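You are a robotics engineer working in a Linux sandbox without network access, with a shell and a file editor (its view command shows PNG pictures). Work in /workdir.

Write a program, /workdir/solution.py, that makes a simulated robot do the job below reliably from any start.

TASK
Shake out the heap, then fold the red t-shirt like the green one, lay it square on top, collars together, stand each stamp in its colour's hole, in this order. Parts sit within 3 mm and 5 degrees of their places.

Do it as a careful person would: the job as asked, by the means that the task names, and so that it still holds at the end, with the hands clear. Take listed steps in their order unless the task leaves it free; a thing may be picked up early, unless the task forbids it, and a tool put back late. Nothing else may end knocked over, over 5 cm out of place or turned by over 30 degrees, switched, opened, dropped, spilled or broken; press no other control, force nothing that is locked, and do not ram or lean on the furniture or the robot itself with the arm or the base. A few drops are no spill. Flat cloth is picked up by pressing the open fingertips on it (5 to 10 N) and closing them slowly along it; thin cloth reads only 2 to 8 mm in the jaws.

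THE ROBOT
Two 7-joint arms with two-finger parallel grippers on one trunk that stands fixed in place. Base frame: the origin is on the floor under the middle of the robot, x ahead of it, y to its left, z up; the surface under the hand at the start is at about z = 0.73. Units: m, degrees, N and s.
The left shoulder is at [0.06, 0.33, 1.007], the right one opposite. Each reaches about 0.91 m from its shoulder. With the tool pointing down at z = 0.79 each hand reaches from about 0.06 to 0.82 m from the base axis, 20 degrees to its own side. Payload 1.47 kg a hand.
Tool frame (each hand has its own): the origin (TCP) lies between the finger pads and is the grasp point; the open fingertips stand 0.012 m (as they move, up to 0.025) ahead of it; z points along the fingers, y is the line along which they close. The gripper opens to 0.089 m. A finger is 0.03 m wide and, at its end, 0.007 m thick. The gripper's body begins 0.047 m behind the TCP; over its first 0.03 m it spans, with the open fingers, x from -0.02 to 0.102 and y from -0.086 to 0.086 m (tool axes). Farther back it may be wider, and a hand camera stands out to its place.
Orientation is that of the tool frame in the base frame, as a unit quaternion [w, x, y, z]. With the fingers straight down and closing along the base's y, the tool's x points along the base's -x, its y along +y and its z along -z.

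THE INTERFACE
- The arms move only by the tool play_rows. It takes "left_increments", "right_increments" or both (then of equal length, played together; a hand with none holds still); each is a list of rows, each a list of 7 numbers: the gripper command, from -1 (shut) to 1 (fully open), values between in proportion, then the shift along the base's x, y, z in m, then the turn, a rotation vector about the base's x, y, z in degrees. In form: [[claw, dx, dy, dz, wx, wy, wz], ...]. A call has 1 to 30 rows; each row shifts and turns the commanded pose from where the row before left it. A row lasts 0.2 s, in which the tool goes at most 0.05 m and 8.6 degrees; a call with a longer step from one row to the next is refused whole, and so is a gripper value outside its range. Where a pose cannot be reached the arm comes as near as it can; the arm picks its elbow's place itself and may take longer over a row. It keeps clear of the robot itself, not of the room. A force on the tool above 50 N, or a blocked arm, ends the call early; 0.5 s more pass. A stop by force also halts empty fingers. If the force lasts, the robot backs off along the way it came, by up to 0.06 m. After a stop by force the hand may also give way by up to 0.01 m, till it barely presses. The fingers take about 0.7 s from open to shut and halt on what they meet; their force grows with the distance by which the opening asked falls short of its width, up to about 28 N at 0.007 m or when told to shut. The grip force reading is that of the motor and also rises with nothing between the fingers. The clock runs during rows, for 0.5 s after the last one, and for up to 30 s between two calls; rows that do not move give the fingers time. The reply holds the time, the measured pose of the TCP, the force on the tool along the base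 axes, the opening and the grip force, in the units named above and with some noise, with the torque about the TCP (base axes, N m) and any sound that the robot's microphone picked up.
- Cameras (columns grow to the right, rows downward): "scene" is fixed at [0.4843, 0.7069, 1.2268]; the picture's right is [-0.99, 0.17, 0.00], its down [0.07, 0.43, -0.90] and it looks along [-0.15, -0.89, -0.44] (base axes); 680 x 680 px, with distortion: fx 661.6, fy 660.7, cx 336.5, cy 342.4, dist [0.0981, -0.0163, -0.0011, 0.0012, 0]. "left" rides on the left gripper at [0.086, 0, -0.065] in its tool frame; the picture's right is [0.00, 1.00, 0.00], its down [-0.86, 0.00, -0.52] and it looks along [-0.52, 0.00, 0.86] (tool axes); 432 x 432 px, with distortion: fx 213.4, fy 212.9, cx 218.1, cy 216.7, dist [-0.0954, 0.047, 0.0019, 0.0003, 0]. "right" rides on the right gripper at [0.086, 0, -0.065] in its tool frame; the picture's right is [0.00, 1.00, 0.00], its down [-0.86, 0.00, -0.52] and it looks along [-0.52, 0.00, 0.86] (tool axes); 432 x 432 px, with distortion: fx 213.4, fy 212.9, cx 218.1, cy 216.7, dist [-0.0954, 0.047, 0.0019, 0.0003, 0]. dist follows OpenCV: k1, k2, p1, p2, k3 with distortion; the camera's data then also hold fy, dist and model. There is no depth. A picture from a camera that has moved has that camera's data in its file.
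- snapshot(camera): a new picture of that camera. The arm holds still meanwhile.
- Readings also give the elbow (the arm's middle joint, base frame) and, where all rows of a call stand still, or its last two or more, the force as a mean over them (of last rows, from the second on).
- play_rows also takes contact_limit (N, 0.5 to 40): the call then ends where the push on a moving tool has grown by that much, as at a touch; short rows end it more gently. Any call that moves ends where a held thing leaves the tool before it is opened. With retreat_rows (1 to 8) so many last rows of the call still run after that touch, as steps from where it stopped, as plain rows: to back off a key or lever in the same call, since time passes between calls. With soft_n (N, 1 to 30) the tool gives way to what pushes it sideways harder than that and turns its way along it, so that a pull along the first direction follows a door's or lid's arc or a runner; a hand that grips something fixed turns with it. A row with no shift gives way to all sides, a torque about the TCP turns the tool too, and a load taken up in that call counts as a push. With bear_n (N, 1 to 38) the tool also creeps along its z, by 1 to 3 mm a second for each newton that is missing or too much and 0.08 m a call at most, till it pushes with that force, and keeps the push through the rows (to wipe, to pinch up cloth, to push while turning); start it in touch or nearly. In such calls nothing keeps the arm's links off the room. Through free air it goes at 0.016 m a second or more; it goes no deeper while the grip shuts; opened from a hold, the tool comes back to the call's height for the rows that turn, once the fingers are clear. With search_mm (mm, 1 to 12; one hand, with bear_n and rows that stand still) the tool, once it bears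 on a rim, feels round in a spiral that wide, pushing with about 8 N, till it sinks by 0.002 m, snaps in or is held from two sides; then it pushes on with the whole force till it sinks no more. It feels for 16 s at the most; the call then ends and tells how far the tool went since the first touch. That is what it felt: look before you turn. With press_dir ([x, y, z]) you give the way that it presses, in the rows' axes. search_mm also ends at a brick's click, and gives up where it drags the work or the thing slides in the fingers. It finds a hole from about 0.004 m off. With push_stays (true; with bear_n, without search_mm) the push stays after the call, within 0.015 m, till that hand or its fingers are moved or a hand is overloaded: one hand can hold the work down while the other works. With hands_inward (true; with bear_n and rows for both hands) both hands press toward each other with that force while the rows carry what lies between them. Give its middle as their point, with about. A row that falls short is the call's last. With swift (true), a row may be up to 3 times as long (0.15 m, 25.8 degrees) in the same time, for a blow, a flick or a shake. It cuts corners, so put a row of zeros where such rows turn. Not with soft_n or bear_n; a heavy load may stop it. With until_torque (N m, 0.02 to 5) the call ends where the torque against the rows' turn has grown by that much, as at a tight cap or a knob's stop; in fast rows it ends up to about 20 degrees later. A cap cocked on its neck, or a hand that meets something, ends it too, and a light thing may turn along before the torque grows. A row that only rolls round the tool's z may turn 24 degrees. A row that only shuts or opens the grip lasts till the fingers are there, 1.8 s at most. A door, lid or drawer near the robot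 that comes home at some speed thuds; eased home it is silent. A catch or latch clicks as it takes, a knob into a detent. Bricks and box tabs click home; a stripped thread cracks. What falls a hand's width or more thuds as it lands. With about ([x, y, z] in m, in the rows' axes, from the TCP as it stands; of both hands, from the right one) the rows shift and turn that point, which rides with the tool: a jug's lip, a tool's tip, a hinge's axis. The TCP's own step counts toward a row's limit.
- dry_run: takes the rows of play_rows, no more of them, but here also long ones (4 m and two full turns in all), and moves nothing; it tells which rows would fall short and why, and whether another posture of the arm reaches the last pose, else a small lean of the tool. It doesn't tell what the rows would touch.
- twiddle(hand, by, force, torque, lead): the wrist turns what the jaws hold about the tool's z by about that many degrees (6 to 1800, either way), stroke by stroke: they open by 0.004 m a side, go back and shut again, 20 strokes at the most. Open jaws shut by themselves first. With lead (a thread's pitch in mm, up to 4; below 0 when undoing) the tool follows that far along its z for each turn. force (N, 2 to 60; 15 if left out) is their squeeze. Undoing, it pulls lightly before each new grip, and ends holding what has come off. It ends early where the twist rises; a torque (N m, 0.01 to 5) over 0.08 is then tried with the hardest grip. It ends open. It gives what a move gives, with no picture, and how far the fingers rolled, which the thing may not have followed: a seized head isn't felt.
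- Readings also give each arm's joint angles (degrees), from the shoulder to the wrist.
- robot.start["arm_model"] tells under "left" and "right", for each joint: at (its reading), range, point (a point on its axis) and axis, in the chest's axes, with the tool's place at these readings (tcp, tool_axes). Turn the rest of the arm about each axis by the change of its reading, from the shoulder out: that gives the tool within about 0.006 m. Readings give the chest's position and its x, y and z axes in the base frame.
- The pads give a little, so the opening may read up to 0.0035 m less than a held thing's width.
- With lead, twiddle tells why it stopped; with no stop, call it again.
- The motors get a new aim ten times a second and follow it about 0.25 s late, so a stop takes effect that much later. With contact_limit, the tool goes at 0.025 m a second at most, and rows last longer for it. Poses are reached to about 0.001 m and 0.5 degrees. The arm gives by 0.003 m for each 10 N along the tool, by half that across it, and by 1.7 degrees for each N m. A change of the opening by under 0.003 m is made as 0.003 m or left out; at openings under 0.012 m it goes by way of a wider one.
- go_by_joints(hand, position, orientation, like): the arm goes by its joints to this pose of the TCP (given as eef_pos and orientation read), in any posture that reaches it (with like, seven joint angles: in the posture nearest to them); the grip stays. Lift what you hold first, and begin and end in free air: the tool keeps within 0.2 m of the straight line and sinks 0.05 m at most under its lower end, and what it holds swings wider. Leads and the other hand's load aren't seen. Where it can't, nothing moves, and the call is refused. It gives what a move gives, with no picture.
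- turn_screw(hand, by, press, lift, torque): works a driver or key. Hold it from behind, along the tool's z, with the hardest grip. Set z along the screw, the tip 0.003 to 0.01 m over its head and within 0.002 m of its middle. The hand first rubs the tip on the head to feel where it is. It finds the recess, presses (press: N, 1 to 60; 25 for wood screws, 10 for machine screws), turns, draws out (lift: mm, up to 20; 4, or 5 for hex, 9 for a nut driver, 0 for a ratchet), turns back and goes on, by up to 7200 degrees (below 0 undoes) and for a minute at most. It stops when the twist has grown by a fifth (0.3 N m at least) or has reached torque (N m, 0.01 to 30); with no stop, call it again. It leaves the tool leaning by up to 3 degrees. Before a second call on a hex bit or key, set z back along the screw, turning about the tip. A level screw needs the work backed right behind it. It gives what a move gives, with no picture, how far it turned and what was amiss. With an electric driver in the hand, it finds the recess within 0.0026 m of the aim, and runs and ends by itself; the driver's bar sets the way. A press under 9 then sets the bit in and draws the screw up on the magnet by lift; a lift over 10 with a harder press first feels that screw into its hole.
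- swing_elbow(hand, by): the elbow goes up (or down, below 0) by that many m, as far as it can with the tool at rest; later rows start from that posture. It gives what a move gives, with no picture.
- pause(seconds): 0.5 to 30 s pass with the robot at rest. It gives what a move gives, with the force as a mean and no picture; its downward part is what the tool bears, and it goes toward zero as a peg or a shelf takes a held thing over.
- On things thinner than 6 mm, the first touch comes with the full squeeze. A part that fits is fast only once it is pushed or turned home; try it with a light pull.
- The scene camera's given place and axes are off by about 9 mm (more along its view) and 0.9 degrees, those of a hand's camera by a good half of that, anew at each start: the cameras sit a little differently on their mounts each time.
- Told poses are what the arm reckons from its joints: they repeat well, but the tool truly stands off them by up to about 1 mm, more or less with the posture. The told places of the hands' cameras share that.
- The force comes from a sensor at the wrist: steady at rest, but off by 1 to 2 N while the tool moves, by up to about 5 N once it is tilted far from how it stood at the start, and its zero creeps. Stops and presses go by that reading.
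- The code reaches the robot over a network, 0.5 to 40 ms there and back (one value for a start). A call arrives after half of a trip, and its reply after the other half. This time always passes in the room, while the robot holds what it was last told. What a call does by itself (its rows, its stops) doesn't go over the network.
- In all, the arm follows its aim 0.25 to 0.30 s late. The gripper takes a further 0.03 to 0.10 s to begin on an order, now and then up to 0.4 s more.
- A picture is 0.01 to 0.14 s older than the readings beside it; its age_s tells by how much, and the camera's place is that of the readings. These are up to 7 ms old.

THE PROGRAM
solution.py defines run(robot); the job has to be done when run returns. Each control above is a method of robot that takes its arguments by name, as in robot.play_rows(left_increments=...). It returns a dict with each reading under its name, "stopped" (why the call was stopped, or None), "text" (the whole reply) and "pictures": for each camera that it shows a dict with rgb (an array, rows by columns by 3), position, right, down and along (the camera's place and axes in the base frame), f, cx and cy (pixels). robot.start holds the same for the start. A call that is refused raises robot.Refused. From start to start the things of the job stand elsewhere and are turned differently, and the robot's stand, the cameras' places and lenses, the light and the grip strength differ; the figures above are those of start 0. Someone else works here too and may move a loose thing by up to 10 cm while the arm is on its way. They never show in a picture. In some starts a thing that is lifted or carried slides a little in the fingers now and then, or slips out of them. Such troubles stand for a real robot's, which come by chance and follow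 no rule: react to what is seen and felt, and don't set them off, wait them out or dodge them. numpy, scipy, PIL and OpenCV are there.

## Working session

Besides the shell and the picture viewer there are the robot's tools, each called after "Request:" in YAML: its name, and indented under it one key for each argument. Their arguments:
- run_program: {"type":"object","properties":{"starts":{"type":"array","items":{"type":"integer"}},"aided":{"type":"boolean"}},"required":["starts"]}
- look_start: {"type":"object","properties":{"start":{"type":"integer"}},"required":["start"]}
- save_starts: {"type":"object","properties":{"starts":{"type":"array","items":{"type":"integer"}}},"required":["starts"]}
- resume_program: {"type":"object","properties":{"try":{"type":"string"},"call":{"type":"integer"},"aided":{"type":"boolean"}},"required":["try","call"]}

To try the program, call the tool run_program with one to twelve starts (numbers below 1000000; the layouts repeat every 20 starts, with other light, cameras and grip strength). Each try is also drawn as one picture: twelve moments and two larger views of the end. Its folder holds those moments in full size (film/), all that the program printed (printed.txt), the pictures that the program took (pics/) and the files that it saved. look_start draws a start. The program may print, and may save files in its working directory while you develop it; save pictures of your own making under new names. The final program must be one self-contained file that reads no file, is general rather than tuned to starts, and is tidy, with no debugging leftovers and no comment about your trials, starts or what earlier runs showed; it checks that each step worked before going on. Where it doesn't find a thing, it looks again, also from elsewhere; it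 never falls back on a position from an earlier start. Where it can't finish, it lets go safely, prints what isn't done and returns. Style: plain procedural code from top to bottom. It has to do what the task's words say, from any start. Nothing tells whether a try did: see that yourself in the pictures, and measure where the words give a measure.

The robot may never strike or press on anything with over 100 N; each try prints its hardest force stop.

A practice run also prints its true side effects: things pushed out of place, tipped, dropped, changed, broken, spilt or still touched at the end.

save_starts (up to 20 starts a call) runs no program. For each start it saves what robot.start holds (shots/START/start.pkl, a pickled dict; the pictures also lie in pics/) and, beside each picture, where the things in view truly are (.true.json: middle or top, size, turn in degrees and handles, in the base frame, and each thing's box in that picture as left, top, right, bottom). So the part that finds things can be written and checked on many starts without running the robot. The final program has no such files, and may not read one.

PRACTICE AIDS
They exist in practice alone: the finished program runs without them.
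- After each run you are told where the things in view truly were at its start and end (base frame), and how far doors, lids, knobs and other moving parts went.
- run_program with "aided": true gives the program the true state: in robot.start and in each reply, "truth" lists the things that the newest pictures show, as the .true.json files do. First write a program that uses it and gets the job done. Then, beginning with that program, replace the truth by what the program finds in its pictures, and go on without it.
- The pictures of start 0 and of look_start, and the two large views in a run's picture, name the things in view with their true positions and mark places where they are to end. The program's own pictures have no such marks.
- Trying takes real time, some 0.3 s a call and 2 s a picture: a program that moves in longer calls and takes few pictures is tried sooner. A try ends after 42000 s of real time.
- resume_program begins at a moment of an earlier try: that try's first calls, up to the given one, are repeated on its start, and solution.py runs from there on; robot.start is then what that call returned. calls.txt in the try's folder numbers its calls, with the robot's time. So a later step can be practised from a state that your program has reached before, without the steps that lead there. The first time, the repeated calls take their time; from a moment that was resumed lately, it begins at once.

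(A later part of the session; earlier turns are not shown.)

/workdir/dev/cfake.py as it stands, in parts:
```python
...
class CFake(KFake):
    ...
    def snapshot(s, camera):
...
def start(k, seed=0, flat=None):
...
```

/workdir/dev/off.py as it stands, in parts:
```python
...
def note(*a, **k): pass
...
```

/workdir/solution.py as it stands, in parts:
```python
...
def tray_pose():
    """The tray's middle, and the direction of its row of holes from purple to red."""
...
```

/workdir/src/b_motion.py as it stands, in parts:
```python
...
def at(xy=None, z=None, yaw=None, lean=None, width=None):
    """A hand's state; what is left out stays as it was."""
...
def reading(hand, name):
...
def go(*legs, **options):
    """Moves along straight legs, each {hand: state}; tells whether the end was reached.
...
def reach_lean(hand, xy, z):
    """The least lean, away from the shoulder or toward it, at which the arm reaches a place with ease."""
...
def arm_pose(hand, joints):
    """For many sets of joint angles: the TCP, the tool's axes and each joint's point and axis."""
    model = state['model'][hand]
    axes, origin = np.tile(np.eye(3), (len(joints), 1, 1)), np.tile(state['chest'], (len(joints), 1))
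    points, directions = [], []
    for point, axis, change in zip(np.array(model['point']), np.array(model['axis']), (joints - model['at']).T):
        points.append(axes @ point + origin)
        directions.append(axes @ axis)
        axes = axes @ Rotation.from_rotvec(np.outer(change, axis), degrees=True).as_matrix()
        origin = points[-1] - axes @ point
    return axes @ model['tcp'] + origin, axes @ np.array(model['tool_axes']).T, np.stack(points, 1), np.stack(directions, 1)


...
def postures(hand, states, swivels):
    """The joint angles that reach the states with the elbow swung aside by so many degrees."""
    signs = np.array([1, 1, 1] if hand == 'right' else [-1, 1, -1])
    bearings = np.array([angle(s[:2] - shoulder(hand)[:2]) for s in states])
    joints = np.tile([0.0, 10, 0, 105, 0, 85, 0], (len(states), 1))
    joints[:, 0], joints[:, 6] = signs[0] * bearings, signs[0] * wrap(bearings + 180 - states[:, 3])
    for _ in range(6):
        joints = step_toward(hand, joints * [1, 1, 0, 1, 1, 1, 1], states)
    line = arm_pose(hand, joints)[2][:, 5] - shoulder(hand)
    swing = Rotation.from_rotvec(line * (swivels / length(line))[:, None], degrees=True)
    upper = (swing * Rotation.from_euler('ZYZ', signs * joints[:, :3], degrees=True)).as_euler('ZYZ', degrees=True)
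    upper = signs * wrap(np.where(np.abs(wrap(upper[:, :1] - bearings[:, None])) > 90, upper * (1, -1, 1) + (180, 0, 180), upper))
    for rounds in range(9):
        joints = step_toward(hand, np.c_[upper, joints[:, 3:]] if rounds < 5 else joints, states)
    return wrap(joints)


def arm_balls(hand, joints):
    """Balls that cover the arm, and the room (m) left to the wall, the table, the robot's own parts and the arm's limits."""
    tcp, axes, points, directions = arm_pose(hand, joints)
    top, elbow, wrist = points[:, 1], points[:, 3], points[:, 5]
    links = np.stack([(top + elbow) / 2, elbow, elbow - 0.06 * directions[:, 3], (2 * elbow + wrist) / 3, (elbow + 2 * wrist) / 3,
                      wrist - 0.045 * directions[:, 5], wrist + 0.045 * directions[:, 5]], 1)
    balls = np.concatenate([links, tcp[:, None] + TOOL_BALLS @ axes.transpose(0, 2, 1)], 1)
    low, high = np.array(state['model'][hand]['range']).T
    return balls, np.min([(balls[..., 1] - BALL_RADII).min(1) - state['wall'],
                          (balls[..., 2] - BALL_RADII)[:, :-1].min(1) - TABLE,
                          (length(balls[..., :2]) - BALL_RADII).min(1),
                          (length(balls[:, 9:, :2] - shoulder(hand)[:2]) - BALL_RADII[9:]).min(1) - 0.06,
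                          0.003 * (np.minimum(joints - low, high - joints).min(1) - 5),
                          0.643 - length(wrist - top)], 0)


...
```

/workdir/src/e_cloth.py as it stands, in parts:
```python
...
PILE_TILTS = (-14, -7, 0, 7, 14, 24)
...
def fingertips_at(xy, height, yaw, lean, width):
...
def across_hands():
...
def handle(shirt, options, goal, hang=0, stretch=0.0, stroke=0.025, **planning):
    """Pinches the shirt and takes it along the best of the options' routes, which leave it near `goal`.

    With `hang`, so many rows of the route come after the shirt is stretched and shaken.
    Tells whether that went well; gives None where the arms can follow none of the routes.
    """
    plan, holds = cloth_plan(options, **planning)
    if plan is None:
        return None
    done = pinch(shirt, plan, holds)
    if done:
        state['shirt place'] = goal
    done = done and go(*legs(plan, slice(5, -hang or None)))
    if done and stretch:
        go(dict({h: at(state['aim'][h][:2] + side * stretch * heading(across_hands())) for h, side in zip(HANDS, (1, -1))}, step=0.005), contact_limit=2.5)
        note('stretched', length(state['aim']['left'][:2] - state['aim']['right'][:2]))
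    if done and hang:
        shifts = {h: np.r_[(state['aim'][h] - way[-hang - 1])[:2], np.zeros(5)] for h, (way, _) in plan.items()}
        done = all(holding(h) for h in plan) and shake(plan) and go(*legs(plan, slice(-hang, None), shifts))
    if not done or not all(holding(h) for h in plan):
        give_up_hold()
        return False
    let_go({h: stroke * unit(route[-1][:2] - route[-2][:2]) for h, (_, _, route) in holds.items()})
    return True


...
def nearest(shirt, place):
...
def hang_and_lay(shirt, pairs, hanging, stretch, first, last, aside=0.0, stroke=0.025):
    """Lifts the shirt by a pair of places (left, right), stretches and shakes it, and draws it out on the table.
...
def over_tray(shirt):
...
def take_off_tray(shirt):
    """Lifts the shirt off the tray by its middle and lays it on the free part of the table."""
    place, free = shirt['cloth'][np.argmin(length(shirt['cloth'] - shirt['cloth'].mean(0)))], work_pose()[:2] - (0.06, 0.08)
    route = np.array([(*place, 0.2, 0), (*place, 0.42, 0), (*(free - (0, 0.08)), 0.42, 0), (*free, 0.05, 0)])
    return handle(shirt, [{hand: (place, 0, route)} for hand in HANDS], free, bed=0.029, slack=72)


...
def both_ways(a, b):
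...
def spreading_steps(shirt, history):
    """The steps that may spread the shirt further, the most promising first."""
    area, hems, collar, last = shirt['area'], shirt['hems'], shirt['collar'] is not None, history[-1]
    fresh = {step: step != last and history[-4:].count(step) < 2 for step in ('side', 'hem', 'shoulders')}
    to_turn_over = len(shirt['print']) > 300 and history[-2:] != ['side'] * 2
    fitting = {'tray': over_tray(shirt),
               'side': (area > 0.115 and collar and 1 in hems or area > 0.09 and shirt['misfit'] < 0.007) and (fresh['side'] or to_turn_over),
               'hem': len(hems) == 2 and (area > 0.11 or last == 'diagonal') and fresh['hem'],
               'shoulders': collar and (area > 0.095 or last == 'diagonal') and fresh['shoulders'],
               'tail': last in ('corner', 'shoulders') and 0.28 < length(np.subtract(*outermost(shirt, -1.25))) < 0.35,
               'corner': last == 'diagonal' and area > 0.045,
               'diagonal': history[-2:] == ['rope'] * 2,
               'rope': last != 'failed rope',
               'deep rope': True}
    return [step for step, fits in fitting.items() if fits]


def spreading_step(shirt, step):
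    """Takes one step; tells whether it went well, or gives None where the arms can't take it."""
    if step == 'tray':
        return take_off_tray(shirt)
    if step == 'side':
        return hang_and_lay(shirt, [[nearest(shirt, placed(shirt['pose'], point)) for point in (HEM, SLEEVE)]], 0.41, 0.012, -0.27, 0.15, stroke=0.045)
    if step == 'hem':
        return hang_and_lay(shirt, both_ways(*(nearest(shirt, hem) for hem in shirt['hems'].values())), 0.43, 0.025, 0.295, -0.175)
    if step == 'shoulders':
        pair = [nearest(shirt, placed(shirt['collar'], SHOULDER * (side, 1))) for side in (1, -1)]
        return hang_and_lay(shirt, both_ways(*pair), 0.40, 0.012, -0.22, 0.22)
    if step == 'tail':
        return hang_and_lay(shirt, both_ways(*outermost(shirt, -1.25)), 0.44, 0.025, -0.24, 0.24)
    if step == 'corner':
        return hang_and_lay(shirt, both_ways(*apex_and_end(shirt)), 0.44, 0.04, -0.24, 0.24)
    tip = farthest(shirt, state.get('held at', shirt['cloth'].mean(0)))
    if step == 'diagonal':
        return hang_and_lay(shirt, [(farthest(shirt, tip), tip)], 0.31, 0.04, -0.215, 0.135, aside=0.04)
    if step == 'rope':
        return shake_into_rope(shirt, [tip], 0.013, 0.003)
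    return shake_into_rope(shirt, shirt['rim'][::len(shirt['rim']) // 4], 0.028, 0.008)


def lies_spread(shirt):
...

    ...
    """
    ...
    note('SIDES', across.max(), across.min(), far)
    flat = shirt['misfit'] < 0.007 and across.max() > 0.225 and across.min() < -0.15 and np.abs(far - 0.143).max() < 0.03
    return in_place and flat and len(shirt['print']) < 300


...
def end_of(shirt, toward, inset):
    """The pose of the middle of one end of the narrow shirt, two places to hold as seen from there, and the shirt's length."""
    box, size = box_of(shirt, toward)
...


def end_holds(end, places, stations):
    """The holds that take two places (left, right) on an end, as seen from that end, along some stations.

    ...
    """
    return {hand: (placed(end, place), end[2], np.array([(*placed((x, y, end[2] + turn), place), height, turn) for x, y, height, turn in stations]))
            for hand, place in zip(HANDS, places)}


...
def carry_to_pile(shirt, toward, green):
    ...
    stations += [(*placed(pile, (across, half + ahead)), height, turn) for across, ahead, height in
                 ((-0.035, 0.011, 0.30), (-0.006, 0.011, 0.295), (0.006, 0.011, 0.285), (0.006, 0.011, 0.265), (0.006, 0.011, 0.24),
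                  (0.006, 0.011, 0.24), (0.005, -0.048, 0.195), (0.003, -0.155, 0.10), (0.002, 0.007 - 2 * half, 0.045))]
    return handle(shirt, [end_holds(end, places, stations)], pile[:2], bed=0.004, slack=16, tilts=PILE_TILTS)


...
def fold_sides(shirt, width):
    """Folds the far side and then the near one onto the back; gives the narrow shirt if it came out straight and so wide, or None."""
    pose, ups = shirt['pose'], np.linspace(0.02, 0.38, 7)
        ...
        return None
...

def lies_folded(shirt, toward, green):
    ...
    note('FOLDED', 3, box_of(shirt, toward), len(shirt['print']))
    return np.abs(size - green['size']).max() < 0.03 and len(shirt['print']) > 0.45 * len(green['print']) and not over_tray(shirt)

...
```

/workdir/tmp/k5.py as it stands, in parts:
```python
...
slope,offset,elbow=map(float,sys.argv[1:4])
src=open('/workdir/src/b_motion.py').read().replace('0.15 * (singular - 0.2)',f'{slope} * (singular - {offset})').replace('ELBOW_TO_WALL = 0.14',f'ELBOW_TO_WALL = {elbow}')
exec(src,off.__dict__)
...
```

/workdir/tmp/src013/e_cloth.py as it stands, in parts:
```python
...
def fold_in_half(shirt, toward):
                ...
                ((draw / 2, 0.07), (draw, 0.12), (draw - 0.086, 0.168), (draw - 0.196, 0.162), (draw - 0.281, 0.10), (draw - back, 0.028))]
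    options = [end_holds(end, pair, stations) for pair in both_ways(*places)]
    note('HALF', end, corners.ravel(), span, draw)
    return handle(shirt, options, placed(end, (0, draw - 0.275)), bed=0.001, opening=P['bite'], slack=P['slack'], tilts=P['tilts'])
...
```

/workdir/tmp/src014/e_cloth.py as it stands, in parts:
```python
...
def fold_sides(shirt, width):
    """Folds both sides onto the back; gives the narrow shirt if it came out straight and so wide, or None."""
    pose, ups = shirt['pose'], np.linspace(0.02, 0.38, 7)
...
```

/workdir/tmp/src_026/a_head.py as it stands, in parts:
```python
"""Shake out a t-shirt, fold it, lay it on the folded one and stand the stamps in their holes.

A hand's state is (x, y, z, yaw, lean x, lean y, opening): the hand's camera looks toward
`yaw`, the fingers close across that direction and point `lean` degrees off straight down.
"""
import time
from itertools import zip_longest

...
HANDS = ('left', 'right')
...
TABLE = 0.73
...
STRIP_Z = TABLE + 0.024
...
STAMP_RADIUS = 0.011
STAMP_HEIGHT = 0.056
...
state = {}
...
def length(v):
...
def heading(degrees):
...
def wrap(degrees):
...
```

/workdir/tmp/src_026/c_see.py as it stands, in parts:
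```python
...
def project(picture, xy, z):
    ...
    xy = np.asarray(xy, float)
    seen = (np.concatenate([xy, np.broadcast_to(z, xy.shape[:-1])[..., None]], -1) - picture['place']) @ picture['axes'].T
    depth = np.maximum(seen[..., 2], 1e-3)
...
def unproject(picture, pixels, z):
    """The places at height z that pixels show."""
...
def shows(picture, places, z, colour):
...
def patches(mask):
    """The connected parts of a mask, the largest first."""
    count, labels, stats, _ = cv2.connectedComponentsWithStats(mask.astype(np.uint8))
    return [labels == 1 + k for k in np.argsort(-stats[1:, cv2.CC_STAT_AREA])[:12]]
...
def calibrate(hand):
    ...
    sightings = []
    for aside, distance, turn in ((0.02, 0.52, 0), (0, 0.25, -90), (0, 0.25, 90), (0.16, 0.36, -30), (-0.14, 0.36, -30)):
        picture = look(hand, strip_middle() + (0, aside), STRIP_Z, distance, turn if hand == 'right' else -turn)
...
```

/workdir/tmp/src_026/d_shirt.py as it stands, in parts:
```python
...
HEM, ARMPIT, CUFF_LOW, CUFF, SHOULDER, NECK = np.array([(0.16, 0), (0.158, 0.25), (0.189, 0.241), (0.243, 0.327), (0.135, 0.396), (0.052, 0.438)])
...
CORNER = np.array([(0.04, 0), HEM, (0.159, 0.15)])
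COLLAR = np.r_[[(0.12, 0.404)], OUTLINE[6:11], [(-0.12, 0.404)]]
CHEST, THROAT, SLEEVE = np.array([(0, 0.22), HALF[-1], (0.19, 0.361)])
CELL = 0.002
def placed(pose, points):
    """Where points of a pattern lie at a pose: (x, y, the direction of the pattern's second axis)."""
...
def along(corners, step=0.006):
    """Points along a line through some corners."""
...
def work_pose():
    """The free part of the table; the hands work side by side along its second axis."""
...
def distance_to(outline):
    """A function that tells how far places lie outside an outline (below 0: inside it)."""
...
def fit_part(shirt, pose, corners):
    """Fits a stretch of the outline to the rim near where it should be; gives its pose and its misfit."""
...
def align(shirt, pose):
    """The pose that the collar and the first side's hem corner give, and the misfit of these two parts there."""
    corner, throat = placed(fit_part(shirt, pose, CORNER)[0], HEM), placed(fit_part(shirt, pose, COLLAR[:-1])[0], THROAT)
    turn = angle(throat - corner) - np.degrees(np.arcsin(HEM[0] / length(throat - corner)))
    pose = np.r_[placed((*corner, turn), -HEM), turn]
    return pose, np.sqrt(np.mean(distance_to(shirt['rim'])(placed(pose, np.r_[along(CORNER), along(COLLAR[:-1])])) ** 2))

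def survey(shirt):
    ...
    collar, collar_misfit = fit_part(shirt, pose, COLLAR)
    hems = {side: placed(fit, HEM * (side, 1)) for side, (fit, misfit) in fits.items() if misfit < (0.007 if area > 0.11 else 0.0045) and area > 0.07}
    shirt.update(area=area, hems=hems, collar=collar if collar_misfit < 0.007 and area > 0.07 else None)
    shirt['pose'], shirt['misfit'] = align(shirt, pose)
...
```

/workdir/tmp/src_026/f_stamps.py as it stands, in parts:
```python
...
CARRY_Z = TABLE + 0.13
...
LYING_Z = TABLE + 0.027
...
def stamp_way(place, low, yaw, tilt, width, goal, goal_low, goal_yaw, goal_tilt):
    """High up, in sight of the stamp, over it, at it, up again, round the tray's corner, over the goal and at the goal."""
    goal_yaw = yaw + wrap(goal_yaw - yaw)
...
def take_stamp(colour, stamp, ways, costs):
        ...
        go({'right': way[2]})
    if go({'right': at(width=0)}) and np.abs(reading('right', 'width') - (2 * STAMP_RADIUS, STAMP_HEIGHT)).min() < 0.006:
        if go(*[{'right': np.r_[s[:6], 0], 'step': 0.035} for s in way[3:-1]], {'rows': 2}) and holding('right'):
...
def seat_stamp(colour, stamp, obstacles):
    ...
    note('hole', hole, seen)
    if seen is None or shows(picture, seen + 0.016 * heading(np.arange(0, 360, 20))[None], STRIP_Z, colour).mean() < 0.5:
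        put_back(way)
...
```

```bash
cd /workdir; cp -r src tmp/src_before_wrap; python3 dev/cfake.py 0 1 0.4 0.3 340 > tmp/before_c.txt 2>&1; python3 - <<'EOF'
import re
def edit(p, *pairs):
    s=open(p).read()
    for a,b in pairs:
        assert s.count(a)==1, a
        s=s.replace(a,b)
    open(p,'w').write(s)
s=open('src/c_see.py').read()
m=re.search(r'def unproject.*?\n\n\n', s, re.S)
open('dev/off.py','a').write(m[0])
edit('src/c_see.py', (m[0],''), ('count, labels, stats, _ =','_, labels, stats, _ ='))
edit('src/b_motion.py',
 ('''    """Balls that cover the arm, and the room (m) left to the wall, the table, the robot's own parts and the arm's limits."""''',
  '''    """Balls that cover the arm, and the room (m) left to the wall, the table, the robot itself and its limits."""'''),
 ('''    return axes @ model['tcp'] + origin, axes @ np.array(model['tool_axes']).T, np.stack(points, 1), np.stack(directions, 1)''',
  '''    tcp = axes @ model['tcp'] + origin
    return tcp, axes @ np.array(model['tool_axes']).T, np.stack(points, 1), np.stack(directions, 1)'''),
 ('''    upper = signs * wrap(np.where(np.abs(wrap(upper[:, :1] - bearings[:, None])) > 90, upper * (1, -1, 1) + (180, 0, 180), upper))''',
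  '''    flipped = np.abs(wrap(upper[:, :1] - bearings[:, None])) > 90
    upper = signs * wrap(np.where(flipped, upper * (1, -1, 1) + (180, 0, 180), upper))'''))
edit('src/c_see.py',
 ('''    seen = (np.concatenate([xy, np.broadcast_to(z, xy.shape[:-1])[..., None]], -1) - picture['place']) @ picture['axes'].T''',
  '''    points = np.concatenate([xy, np.broadcast_to(z, xy.shape[:-1])[..., None]], -1)
    seen = (points - picture['place']) @ picture['axes'].T'''),
 ('''    for aside, distance, turn in ((0.02, 0.52, 0), (0, 0.25, -90), (0, 0.25, 90), (0.16, 0.36, -30), (-0.14, 0.36, -30)):''',
  '''    views = (0.02, 0.52, 0), (0, 0.25, -90), (0, 0.25, 90), (0.16, 0.36, -30), (-0.14, 0.36, -30)
    for aside, distance, turn in views:'''))
edit('src/d_shirt.py',
 ('''    corner, throat = placed(fit_part(shirt, pose, CORNER)[0], HEM), placed(fit_part(shirt, pose, COLLAR[:-1])[0], THROAT)''',
  '''    corner = placed(fit_part(shirt, pose, CORNER)[0], HEM)
    throat = placed(fit_part(shirt, pose, COLLAR[:-1])[0], THROAT)'''),
 ('''    return pose, np.sqrt(np.mean(distance_to(shirt['rim'])(placed(pose, np.r_[along(CORNER), along(COLLAR[:-1])])) ** 2))''',
  '''    gaps = distance_to(shirt['rim'])(placed(pose, np.r_[along(CORNER), along(COLLAR[:-1])]))
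    return pose, np.sqrt(np.mean(gaps ** 2))'''),
 ('''    hems = {side: placed(fit, HEM * (side, 1)) for side, (fit, misfit) in fits.items() if misfit < (0.007 if area > 0.11 else 0.0045) and area > 0.07}''',
  '''    hems = {side: placed(fit, HEM * (side, 1)) for side, (fit, misfit) in fits.items()
            if misfit < (0.007 if area > 0.11 else 0.0045) and area > 0.07}'''))
edit('src/e_cloth.py',
 ('''        go(dict({h: at(state['aim'][h][:2] + side * stretch * heading(across_hands())) for h, side in zip(HANDS, (1, -1))}, step=0.005), contact_limit=2.5)''',
  '''        apart = {h: at(state['aim'][h][:2] + side * stretch * heading(across_hands())) for h, side in zip(HANDS, (1, -1))}
        go(dict(apart, step=0.005), contact_limit=2.5)'''),
 ('''    place, free = shirt['cloth'][np.argmin(length(shirt['cloth'] - shirt['cloth'].mean(0)))], work_pose()[:2] - (0.06, 0.08)''',
  '''    place = shirt['cloth'][np.argmin(length(shirt['cloth'] - shirt['cloth'].mean(0)))]
    free = work_pose()[:2] - (0.06, 0.08)'''),
 ('''    fitting = {'tray': over_tray(shirt),
               'side': (area > 0.115 and collar and 1 in hems or area > 0.09 and shirt['misfit'] < 0.007) and (fresh['side'] or to_turn_over),''',
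  '''    clean_side = area > 0.115 and collar and 1 in hems or area > 0.09 and shirt['misfit'] < 0.007
    fitting = {'tray': over_tray(shirt),
               'side': clean_side and (fresh['side'] or to_turn_over),'''),
 ('''        return hang_and_lay(shirt, [[nearest(shirt, placed(shirt['pose'], point)) for point in (HEM, SLEEVE)]], 0.41, 0.012, -0.27, 0.15, stroke=0.045)''',
  '''        pair = [nearest(shirt, placed(shirt['pose'], point)) for point in (HEM, SLEEVE)]
        return hang_and_lay(shirt, [pair], 0.41, 0.012, -0.27, 0.15, stroke=0.045)'''),
 ('''        return hang_and_lay(shirt, both_ways(*(nearest(shirt, hem) for hem in shirt['hems'].values())), 0.43, 0.025, 0.295, -0.175)''',
  '''        pair = [nearest(shirt, hem) for hem in shirt['hems'].values()]
        return hang_and_lay(shirt, both_ways(*pair), 0.43, 0.025, 0.295, -0.175)'''),
 ('''    flat = shirt['misfit'] < 0.007 and across.max() > 0.225 and across.min() < -0.15 and np.abs(far - 0.143).max() < 0.03
    return in_place and flat and len(shirt['print']) < 300''',
  '''    wide = across.max() > 0.225 and across.min() < -0.15 and np.abs(far - 0.143).max() < 0.03
    return in_place and wide and shirt['misfit'] < 0.007 and len(shirt['print']) < 300'''),
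 ('''    """The pose of the middle of one end of the narrow shirt, two places to hold as seen from there, and the shirt's length."""''',
  '''    """The pose of one end of the narrow shirt, two places to hold as seen from there, and the shirt's length."""'''),
 ('''    return {hand: (placed(end, place), end[2], np.array([(*placed((x, y, end[2] + turn), place), height, turn) for x, y, height, turn in stations]))
            for hand, place in zip(HANDS, places)}''',
  '''    holds = {}
    for hand, place in zip(HANDS, places):
        route = [(*placed((x, y, end[2] + turn), place), height, turn) for x, y, height, turn in stations]
        holds[hand] = placed(end, place), end[2], np.array(route)
    return holds'''),
 ('''                 ((-0.035, 0.011, 0.30), (-0.006, 0.011, 0.295), (0.006, 0.011, 0.285), (0.006, 0.011, 0.265), (0.006, 0.011, 0.24),
                  (0.006, 0.011, 0.24), (0.005, -0.048, 0.195), (0.003, -0.155, 0.10), (0.002, 0.007 - 2 * half, 0.045))]''',
  '''                 ((-0.035, 0.011, 0.30), (-0.006, 0.011, 0.295), (0.006, 0.011, 0.285),
                  (0.006, 0.011, 0.265), (0.006, 0.011, 0.24), (0.006, 0.011, 0.24),
                  (0.005, -0.048, 0.195), (0.003, -0.155, 0.10), (0.002, 0.007 - 2 * half, 0.045))]'''),
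 ('''    """Folds the far side and then the near one onto the back; gives the narrow shirt if it came out straight and so wide, or None."""''',
  '''    """Folds both sides onto the back; gives the narrow shirt if it came out straight and so wide, or None."""'''),
 ('''    return np.abs(size - green['size']).max() < 0.03 and len(shirt['print']) > 0.45 * len(green['print']) and not over_tray(shirt)''',
  '''    face_up = len(shirt['print']) > 0.45 * len(green['print'])
    return np.abs(size - green['size']).max() < 0.03 and face_up and not over_tray(shirt)'''))
edit('src/f_stamps.py',
 ('''    """High up, in sight of the stamp, over it, at it, up again, round the tray's corner, over the goal and at the goal."""''',
  '''    """High up, in sight of the stamp, over it, at it, up again, round the tray's corner, over the goal and at it."""'''),
 ('''    if go({'right': at(width=0)}) and np.abs(reading('right', 'width') - (2 * STAMP_RADIUS, STAMP_HEIGHT)).min() < 0.006:''',
  '''    shut = go({'right': at(width=0)})
    if shut and np.abs(reading('right', 'width') - (2 * STAMP_RADIUS, STAMP_HEIGHT)).min() < 0.006:'''),
 ('''    if seen is None or shows(picture, seen + 0.016 * heading(np.arange(0, 360, 20))[None], STRIP_Z, colour).mean() < 0.5:''',
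  '''    ring = 0.016 * heading(np.arange(0, 360, 20))[None]
    if seen is None or shows(picture, seen + ring, STRIP_Z, colour).mean() < 0.5:'''))
EOF
cat > dev/wraplines.py <<'EOF'
import glob, ast, io, tokenize
W = 120
for f in sorted(glob.glob('/workdir/src/*.py')):
    text = open(f).read(); before = ast.dump(ast.parse(text)); skip = set()
    while True:
        lines = text.split('\n')
        long = [i for i, l in enumerate(lines) if len(l) > W and not l.lstrip().startswith('note(') and l not in skip]
        if not long: break
        i = long[0]; line = lines[i]; stack = []; cands = []; prev = None
        for t in tokenize.generate_tokens(io.StringIO(text).readline):
            if t.start[0] == i + 1 and stack and prev.end[0] == i + 1:
                binary = prev.type in (tokenize.NAME, tokenize.NUMBER) or prev.string in ')]}'
                pri = 0 if t.string == 'for' else 1 if prev.string == ',' and not stack[-1][1] else 2 if t.string in ('and', 'or') else 3 if t.string in ('+', '-', '&') and binary else None
                head, tail = line[:t.start[1]].rstrip(), ' ' * stack[-1][0] + line[t.start[1]:]
                if pri is not None and len(head) <= W and len(tail) <= W:
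                    cands.append((len(stack) + 0.2 * pri - 1.0 * (pri == 0) + 1.5 * (len(tail.strip()) < 12), -len(head) + 30 * (len(tail.strip()) < 24), head, tail))
            if t.string == 'for' and stack: stack[-1][1] = True
            if t.type == tokenize.OP and t.string in '([{': stack.append([t.end[1], False])
            if t.type == tokenize.OP and t.string in ')]}': stack.pop()
            prev = t
        if not cands: print('cannot', f, line); skip.add(line); continue
        lines[i:i + 1] = min(cands)[2:]; print('\n'.join(min(cands)[2:])); text = '\n'.join(lines)
    assert ast.dump(ast.parse(text)) == before
    open(f, 'w').write(text)
EOF
python3 dev/wraplines.py; python3 dev/cfake.py 0 1 0.4 0.3 340 > tmp/after_c.txt 2>&1; diff tmp/before_c.txt tmp/after_c.txt; python3 dev/final.py; tail -25 dev/kfake.py
```

```text
        need = max(max(length((b - a)[:3]) / step, length((b - a)[3:6]) / (160 * max(step, 0.048)))
                   for a, b in ends.values())
            rows[h + '_increments'] = np.c_[np.clip(2 * s[1:, 6] / WIDE - 1, -1, 1),
                                            np.diff(s[:, :3], axis=0), turns].tolist()
TOOL_BALLS = np.array([[0, 0, -0.25], [0, 0, -0.17], [0, 0, -0.10], [0, 0.045, -0.06],
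                       [0, -0.045, -0.06], [0.088, 0, -0.078],
    links = np.stack([(top + elbow) / 2, elbow, elbow - 0.06 * directions[:, 3], (2 * elbow + wrist) / 3,
                      (elbow + 2 * wrist) / 3,
            worth = np.minimum(room,
                               0.04) + 0.05 * room - 2e-5 * np.abs(first - reading(h, 'joint angles'))[:, :3].max(1)
    for a, b in zip_longest(left[2].swapaxes(0, 1), right[2].swapaxes(0, 1),
                            fillvalue=min(left[2], right[2], key=np.size)[:, 0]):
            sightings += [(picture, k, project(picture, middle, STRIP_Z))
                          for k, middle in enumerate(middles) if middle is not None]
        off = [project(corrected(picture, guess[:6]), guess[6 + 2 * k:8 + 2 * k], STRIP_Z) - pixel
               for picture, k, pixel in sightings]
HEM, ARMPIT, CUFF_LOW, CUFF, SHOULDER, NECK = np.array([(0.16, 0), (0.158, 0.25), (0.189, 0.241), (0.243, 0.327),
                                                        (0.135, 0.396), (0.052, 0.438)])
    scores = [sum(weight * map_coordinates(relief, (middles + arc * np.add((half, depth), out) - low).T / step,
                                           order=1).mean(0)
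    return np.array([[(side * rim[np.abs(rim[:, 1] - up) < 0.004, 0]).max(initial=0) for up in ups]
                     for side in (1, -1)])
    off = CELL * (cv2.distanceTransform(1 - inside, cv2.DIST_L2, 5)
                  - cv2.distanceTransform(inside, cv2.DIST_L2, 5) + inside)
    poses = np.concatenate([nudged(pose, CHEST, 0.008, 0.002, range(-3, 4))
                            for pose in poses[np.argsort(-scores(poses, 0.012))[:12]]])
        states.append(fingertips_at(xy + corner * ahead, height, yaw + turn,
                                    reach_lean(hand, xy, TABLE + height + 0.024) - tilt * ahead, 0))
        to_cloth, to_print = (length(places[..., None, :] - shirt[part]).min(-1, initial=1)
                              for part in ('cloth', 'print'))
        differ = np.mean((shows(snapshot(hand), places, TABLE + 0.004, 'red') != (to_cloth < CELL))
                         & (to_print > 0.015))
    go({h: at(width=0.028) for h in strokes}, {'rows': 2}, {h: at(state['aim'][h][:2] + shift)
                                                            for h, shift in strokes.items()})
    strokes = [dict({h: at(state['aim'][h][:2] + side * direction) for h in hands}, step=0.14)
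               for side in (0.05, -0.05, 0.05, -0.05, 0)]
        apart = {h: at(state['aim'][h][:2] + side * stretch * heading(across_hands()))
                 for h, side in zip(HANDS, (1, -1))}
        stations = [(middle + (high - middle) * share, 0.06 + (drop - 0.06) * share, turn * share)
                    for share in np.linspace(0, 1, 5)]
        routes = [[(*(centre + side * half * heading(line + by)), height, by) for centre, height, by in stations]
                  for side in (1, -1)]
        route = [(*placed(pose, (side * (across - radius + (radius - 0.012) * cos), up)),
                  0.016 + 0.8 * (radius - 0.02) * sin, 0)
    return handle(shirt, [end_holds(end, pair, stations)
                          for pair in both_ways(*places)], placed(end, (0, draw - 0.29)), slack=16, tilts=PILE_TILTS)
            pile = np.r_[placed(tray_pose(), local(tray, green['pose'][:2])),
                         green['pose'][2] + tray_pose()[2] - tray[2]]
        for part in np.round(8 * (np.concatenate([shadow[:-1], shadow[1:]], 1) - low)[...,
                                                                                      ::-1] / step).astype(np.int32):
        scores = cv2.matchTemplate(np.float32(view), np.float32(inside / inside.sum() - outside / outside.sum()),
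                                   cv2.TM_CCORR)
    ways = [filled(at(hole, CLEAR_Z, yaw, (0, 0), WIDE), at(z=CARRY_Z - 0.02), at(yaw=yaw + turn))
            for yaw in (row, row + 180) for turn in (-180, 180)]
    return filled(high, at(z=STANDING_Z + 0.055), at(place, lean=tilt * heading(yaw)), at(z=low),
                  at(z=CARRY_Z), at(corner),
    costs = [cost + 2e-5 * abs(way[-1, 3] - way[0, 3]) + 0.01 * np.sum(np.abs(wrap(way[0, 3] - tried)) < 25)
             for way, cost in zip(ways, costs)]
    go({'right': at(width=reading('right', 'width') + 0.016), 'rows': 3}, {'rows': 2},
       {'right': at(z=CARRY_Z), 'step': 0.03})
        goals = [(placed(tray_pose(), spot), line + turn) for spot in ((-0.27, 0.06), (-0.35, 0.07), (-0.23, -0.02))
                 for turn in range(-150, 180, 30)]
        ways = [stamp_way(place + 0.011 * heading(line), LYING_Z, line, -60, 0.04, goal, TABLE + 0.039, yaw, 30)
                for goal, yaw in goals]
        obstacles = np.r_[obstacles,
                          placed(tray_pose(), along(0.145 * np.array([(1, 1), (1, -1), (-1, -1), (-1, 1), (1, 1)])))]
        grips = [(place + shift * heading(line + turn), line + turn, width, tilt)
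                 for turn, width in ((0, 0.036), (180, 0.036), (90, 0.072), (-90, 0.072))
        ways = [stamp_way(spot, LYING_Z + 2e-4 * abs(tilt), yaw, tilt, width, free, LYING_Z, yaw - line + inward_yaw,
                          tilt) for spot, yaw, width, tilt in grips]
        costs = [crowding(spot, yaw, width / 2 + 0.015, obstacles) * (width / 0.036) ** 2 + 0.2 * width
                 + 0.3 * length(spot - place) + 2e-4 * abs(tilt)
    grips = [(yaw, tilt, end) for yaw in range(0, 360, 15) for tilt in (0, -12, 12, -24, 24)
             for end in (row, row + 180)]
    ways = [stamp_way(stamp[0], STANDING_Z, yaw, tilt, 0.044, hole, STANDING_Z + 0.004, end, tilt)
            for yaw, tilt, end in grips]
    costs = [crowding(stamp[0], yaw, 0.036, obstacles) + hiding(stamp[0], yaw, obstacles) + 3e-5 * tilt ** 2
             for yaw, tilt, _ in grips]
        rank = {colour: failures.count(colour) // 2 + (0 if axis[2] else 0.1 + length(place - free_place()))
                for colour, (place, axis) in stamps.items()}
            obstacles = np.reshape([place + shift * axis[:2] + circle for place, axis in stamps.values()
                                    for shift in (-0.017, 0.017)], (-1, 2))
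27c27
< cloth s 43 robot s 284 real 27 worst [ 0.0183 -0.0012  0.0104] 0.0032254813316403607
---
> cloth s 43 robot s 284 real 25 worst [ 0.0183 -0.0012  0.0104] 0.0032254813316403607
unused at top set() False lines 1481 longest 120
                for _ in range(2): s.q[h] = step_toward(h, s.q[h], s.state_of(h))
            b = {h: arm_balls(h, s.q[h]) for h in HANDS}
            apart = (length(b['left'][0][0][:, None] - b['right'][0][0]) - BALL_RADII - BALL_RADII[:, None]).min()
            s.worst.append((b['left'][1][0], b['right'][1][0], apart, max(length(b[h][0][0, -1] - s.p[h]) for h in HANDS)))
            if min(s.worst[-1][:3]) < -0.003 or s.worst[-1][3] > 0.01:
                f = sys._getframe(); names = []
                while f: names.append(f.f_code.co_name); f = f.f_back
                if names[3:6] != getattr(s, 'told', None): print('   !!', np.round(s.worst[-1], 3), names[3:6], s.p['left'], s.p['right'], s.q['left'].round(), s.q['right'].round())
                s.told = names[3:6]
            s.r['t'] += 0.2
            stop = s.row(dict(kw, swift=swift))
            if stop: return s.reply('', stop)
        s.r['t'] += 0.5
        return s.reply()
    def go_by_joints(s, hand, position, orientation, like):
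        s.p[hand] = np.array(position); s.R[hand] = Rotation.from_quat(np.roll(orientation, -1)); s.q[hand] = np.array(like)[None]
        s.r['t'] += 3
        return s.reply()
    def pause(s, seconds): return s.reply()
    def camera(s, h):
        p = dict(s.start['pictures'][h]); R = s.R[h].as_matrix()
        a = np.radians(31.2)
        p.update(position=s.p[h] + R @ CAMERA, right=R[:, 1], down=R @ [-np.cos(a), 0, -np.sin(a)], along=R @ [-np.sin(a), 0, np.cos(a)])
        return p
    def snapshot(s, camera): return dict(pictures={camera: s.camera(camera)})
```

```bash
cd /workdir; python3 - <<'EOF'
def edit(p, *pairs):
    s=open(p).read()
    for a,b in pairs:
        assert s.count(a)==1, a
        s=s.replace(a,b)
    open(p,'w').write(s)
edit('src/a_head.py',
('''stand the stamps in their holes.

''','''stand the stamps in their holes.

The shirt is shaken and drawn out till it lies flat and face down. Its sides are folded onto its
back and its shoulders onto its hem, and it is carried to the green one; where it doesn't lie
neatly there, this is done anew. Then each stamp goes into the hole whose ring has its colour.

'''))
edit('src/b_motion.py',
('''                       [0, -0.045, -0.06], [0.088, 0, -0.078],
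                       [-0.036, 0, -0.085], [0, 0, 0]])''','''                       [0, -0.045, -0.06], [0.088, 0, -0.078], [-0.036, 0, -0.085], [0, 0, 0]])'''),
('''                      (elbow + 2 * wrist) / 3,
                      wrist - 0.045''','''                      (elbow + 2 * wrist) / 3, wrist - 0.045'''),
('''            worth = np.minimum(room,
                               0.04) + 0.05 * room - 2e-5 * np.abs(first - reading(h, 'joint angles'))[:, :3].max(1)''',
'''            travel = np.abs(first - reading(h, 'joint angles'))[:, :3].max(1)
            worth = np.minimum(room, 0.04) + 0.05 * room - 2e-5 * travel'''))
edit('src/d_shirt.py',
('''    scores = [sum(weight * map_coordinates(relief, (middles + arc * np.add((half, depth), out) - low).T / step,
                                           order=1).mean(0)
                  for out, weight in ((-0.0065, -1), (0, 2), (0.0065, -1)))
''','''    scores = [sum(weight * map_coordinates(relief, (middles + arc * np.add((half, depth), out) - low).T / step, order=1)
                  for out, weight in ((-0.0065, -1), (0, 2), (0.0065, -1))).mean(0)
'''))
edit('src/e_cloth.py',
('''        states.append(fingertips_at(xy + corner * ahead, height, yaw + turn,
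                                    reach_lean(hand, xy, TABLE + height + 0.024) - tilt * ahead, 0))''',
'''        lean = reach_lean(hand, xy, TABLE + height + 0.024) - tilt * ahead
        states.append(fingertips_at(xy + corner * ahead, height, yaw + turn, lean, 0))'''),
('''        differ = np.mean((shows(snapshot(hand), places, TABLE + 0.004, 'red') != (to_cloth < CELL))
                         & (to_print > 0.015))''','''        red = shows(snapshot(hand), places, TABLE + 0.004, 'red')
        differ = np.mean((red != (to_cloth < CELL)) & (to_print > 0.015))'''),
('''    go({h: at(width=0.028) for h in strokes}, {'rows': 2}, {h: at(state['aim'][h][:2] + shift)
                                                            for h, shift in strokes.items()})''',
'''    go({h: at(width=0.028) for h in strokes}, {'rows': 2},
       {h: at(state['aim'][h][:2] + shift) for h, shift in strokes.items()})'''),
('''    return handle(shirt, [end_holds(end, pair, stations)
                          for pair in both_ways(*places)], placed(end, (0, draw - 0.29)), slack=16, tilts=PILE_TILTS)''',
'''    options = [end_holds(end, pair, stations) for pair in both_ways(*places)]
    return handle(shirt, options, placed(end, (0, draw - 0.29)), slack=16, tilts=PILE_TILTS)'''))
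edit('src/f_stamps.py',
('''        for part in np.round(8 * (np.concatenate([shadow[:-1], shadow[1:]], 1) - low)[...,
                                                                                      ::-1] / step).astype(np.int32):''',
'''        slices = np.concatenate([shadow[:-1], shadow[1:]], 1)
        for part in np.round(8 * (slices - low)[..., ::-1] / step).astype(np.int32):'''),
('''        scores = cv2.matchTemplate(np.float32(view), np.float32(inside / inside.sum() - outside / outside.sum()),
                                   cv2.TM_CCORR)''','''        pattern = inside / inside.sum() - outside / outside.sum()
        scores = cv2.matchTemplate(np.float32(view), np.float32(pattern), cv2.TM_CCORR)'''),
('''                  at(z=CARRY_Z), at(corner),
                  at(beside, None, goal_yaw, goal_tilt * heading(goal_yaw)), at(goal), at(z=goal_low))''',
'''                  at(z=CARRY_Z), at(corner), at(beside, None, goal_yaw, goal_tilt * heading(goal_yaw)),
                  at(goal), at(z=goal_low))'''),
('''        obstacles = np.r_[obstacles,
                          placed(tray_pose(), along(0.145 * np.array([(1, 1), (1, -1), (-1, -1), (-1, 1), (1, 1)])))]''',
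'''        tray_rim = placed(tray_pose(), along(0.145 * np.array([(1, 1), (1, -1), (-1, -1), (-1, 1), (1, 1)])))
        obstacles = np.r_[obstacles, tray_rim]'''),
('''        ways = [stamp_way(spot, LYING_Z + 2e-4 * abs(tilt), yaw, tilt, width, free, LYING_Z, yaw - line + inward_yaw,
                          tilt) for spot, yaw, width, tilt in grips]''',
'''        ways = [stamp_way(spot, LYING_Z + 2e-4 * abs(tilt), yaw, tilt, width,
                          free, LYING_Z, yaw - line + inward_yaw, tilt)
                for spot, yaw, width, tilt in grips]'''))
EOF
python3 dev/wraplines.py; python3 dev/cfake.py 0 1 0.4 0.3 340 > tmp/after_c.txt 2>&1; diff tmp/before_c.txt tmp/after_c.txt; python3 dev/final.py; grep -l "stand_stamps\|raise_stamp" tmp/*.py dev/*.py | grep -v solution
python3 - <<'EOF'
import ast, glob, difflib
def norm(d): return ast.unparse(ast.parse(''.join(l for f in sorted(glob.glob(d+'/*.py')) for l in open(f) if not l.lstrip().startswith('note(')))).split('\n')
a=norm('/workdir/tmp/src_before_wrap'); b=ast.unparse(ast.parse(open('/workdir/solution.py').read())).split('\n')
i=[k for k,l in enumerate(a) if l.startswith('PROFILE')][0]; j=[k for k,l in enumerate(b) if l.startswith('PROFILE')][0]
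print('\n'.join(l[:170] for l in difflib.unified_diff(a[i:],b[j:],n=0,lineterm='') if not l.startswith('@@')))
EOF
```

```text
27c27
< cloth s 43 robot s 284 real 27 worst [ 0.0183 -0.0012  0.0104] 0.0032254813316403607
---
> cloth s 43 robot s 284 real 29 worst [ 0.0183 -0.0012  0.0104] 0.0032254813316403607
unused at top set() False lines 1483 longest 120
tmp/k8.py
tmp/s7.py
tmp/t9.py
dev/m_piles.py
dev/m_stamps.py
dev/x3.py
--- 
+++ 
-        for part in np.round(8 * (np.concatenate([shadow[:-1], shadow[1:]], 1) - low)[..., ::-1] / step).astype(np.int32):
+        slices = np.concatenate([shadow[:-1], shadow[1:]], 1)
+        for part in np.round(8 * (slices - low)[..., ::-1] / step).astype(np.int32):
-        scores = cv2.matchTemplate(np.float32(view), np.float32(inside / inside.sum() - outside / outside.sum()), cv2.TM_CCORR)
+        pattern = inside / inside.sum() - outside / outside.sum()
+        scores = cv2.matchTemplate(np.float32(view), np.float32(pattern), cv2.TM_CCORR)
-    """High up, in sight of the stamp, over it, at it, up again, round the tray's corner, over the goal and at the goal."""
+    """High up, in sight of the stamp, over it, at it, up again, round the tray's corner, over the goal and at it."""
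-    if go({'right': at(width=0)}) and np.abs(reading('right', 'width') - (2 * STAMP_RADIUS, STAMP_HEIGHT)).min() < 0.006:
+    shut = go({'right': at(width=0)})
+    if shut and np.abs(reading('right', 'width') - (2 * STAMP_RADIUS, STAMP_HEIGHT)).min() < 0.006:
-        obstacles = np.r_[obstacles, placed(tray_pose(), along(0.145 * np.array([(1, 1), (1, -1), (-1, -1), (-1, 1), (1, 1)])))]
+        tray_rim = placed(tray_pose(), along(0.145 * np.array([(1, 1), (1, -1), (-1, -1), (-1, 1), (1, 1)])))
+        obstacles = np.r_[obstacles, tray_rim]
-    if seen is None or shows(picture, seen + 0.016 * heading(np.arange(0, 360, 20))[None], STRIP_Z, colour).mean() < 0.5:
+    ring = 0.016 * heading(np.arange(0, 360, 20))[None]
+    if seen is None or shows(picture, seen + ring, STRIP_Z, colour).mean() < 0.5:
```

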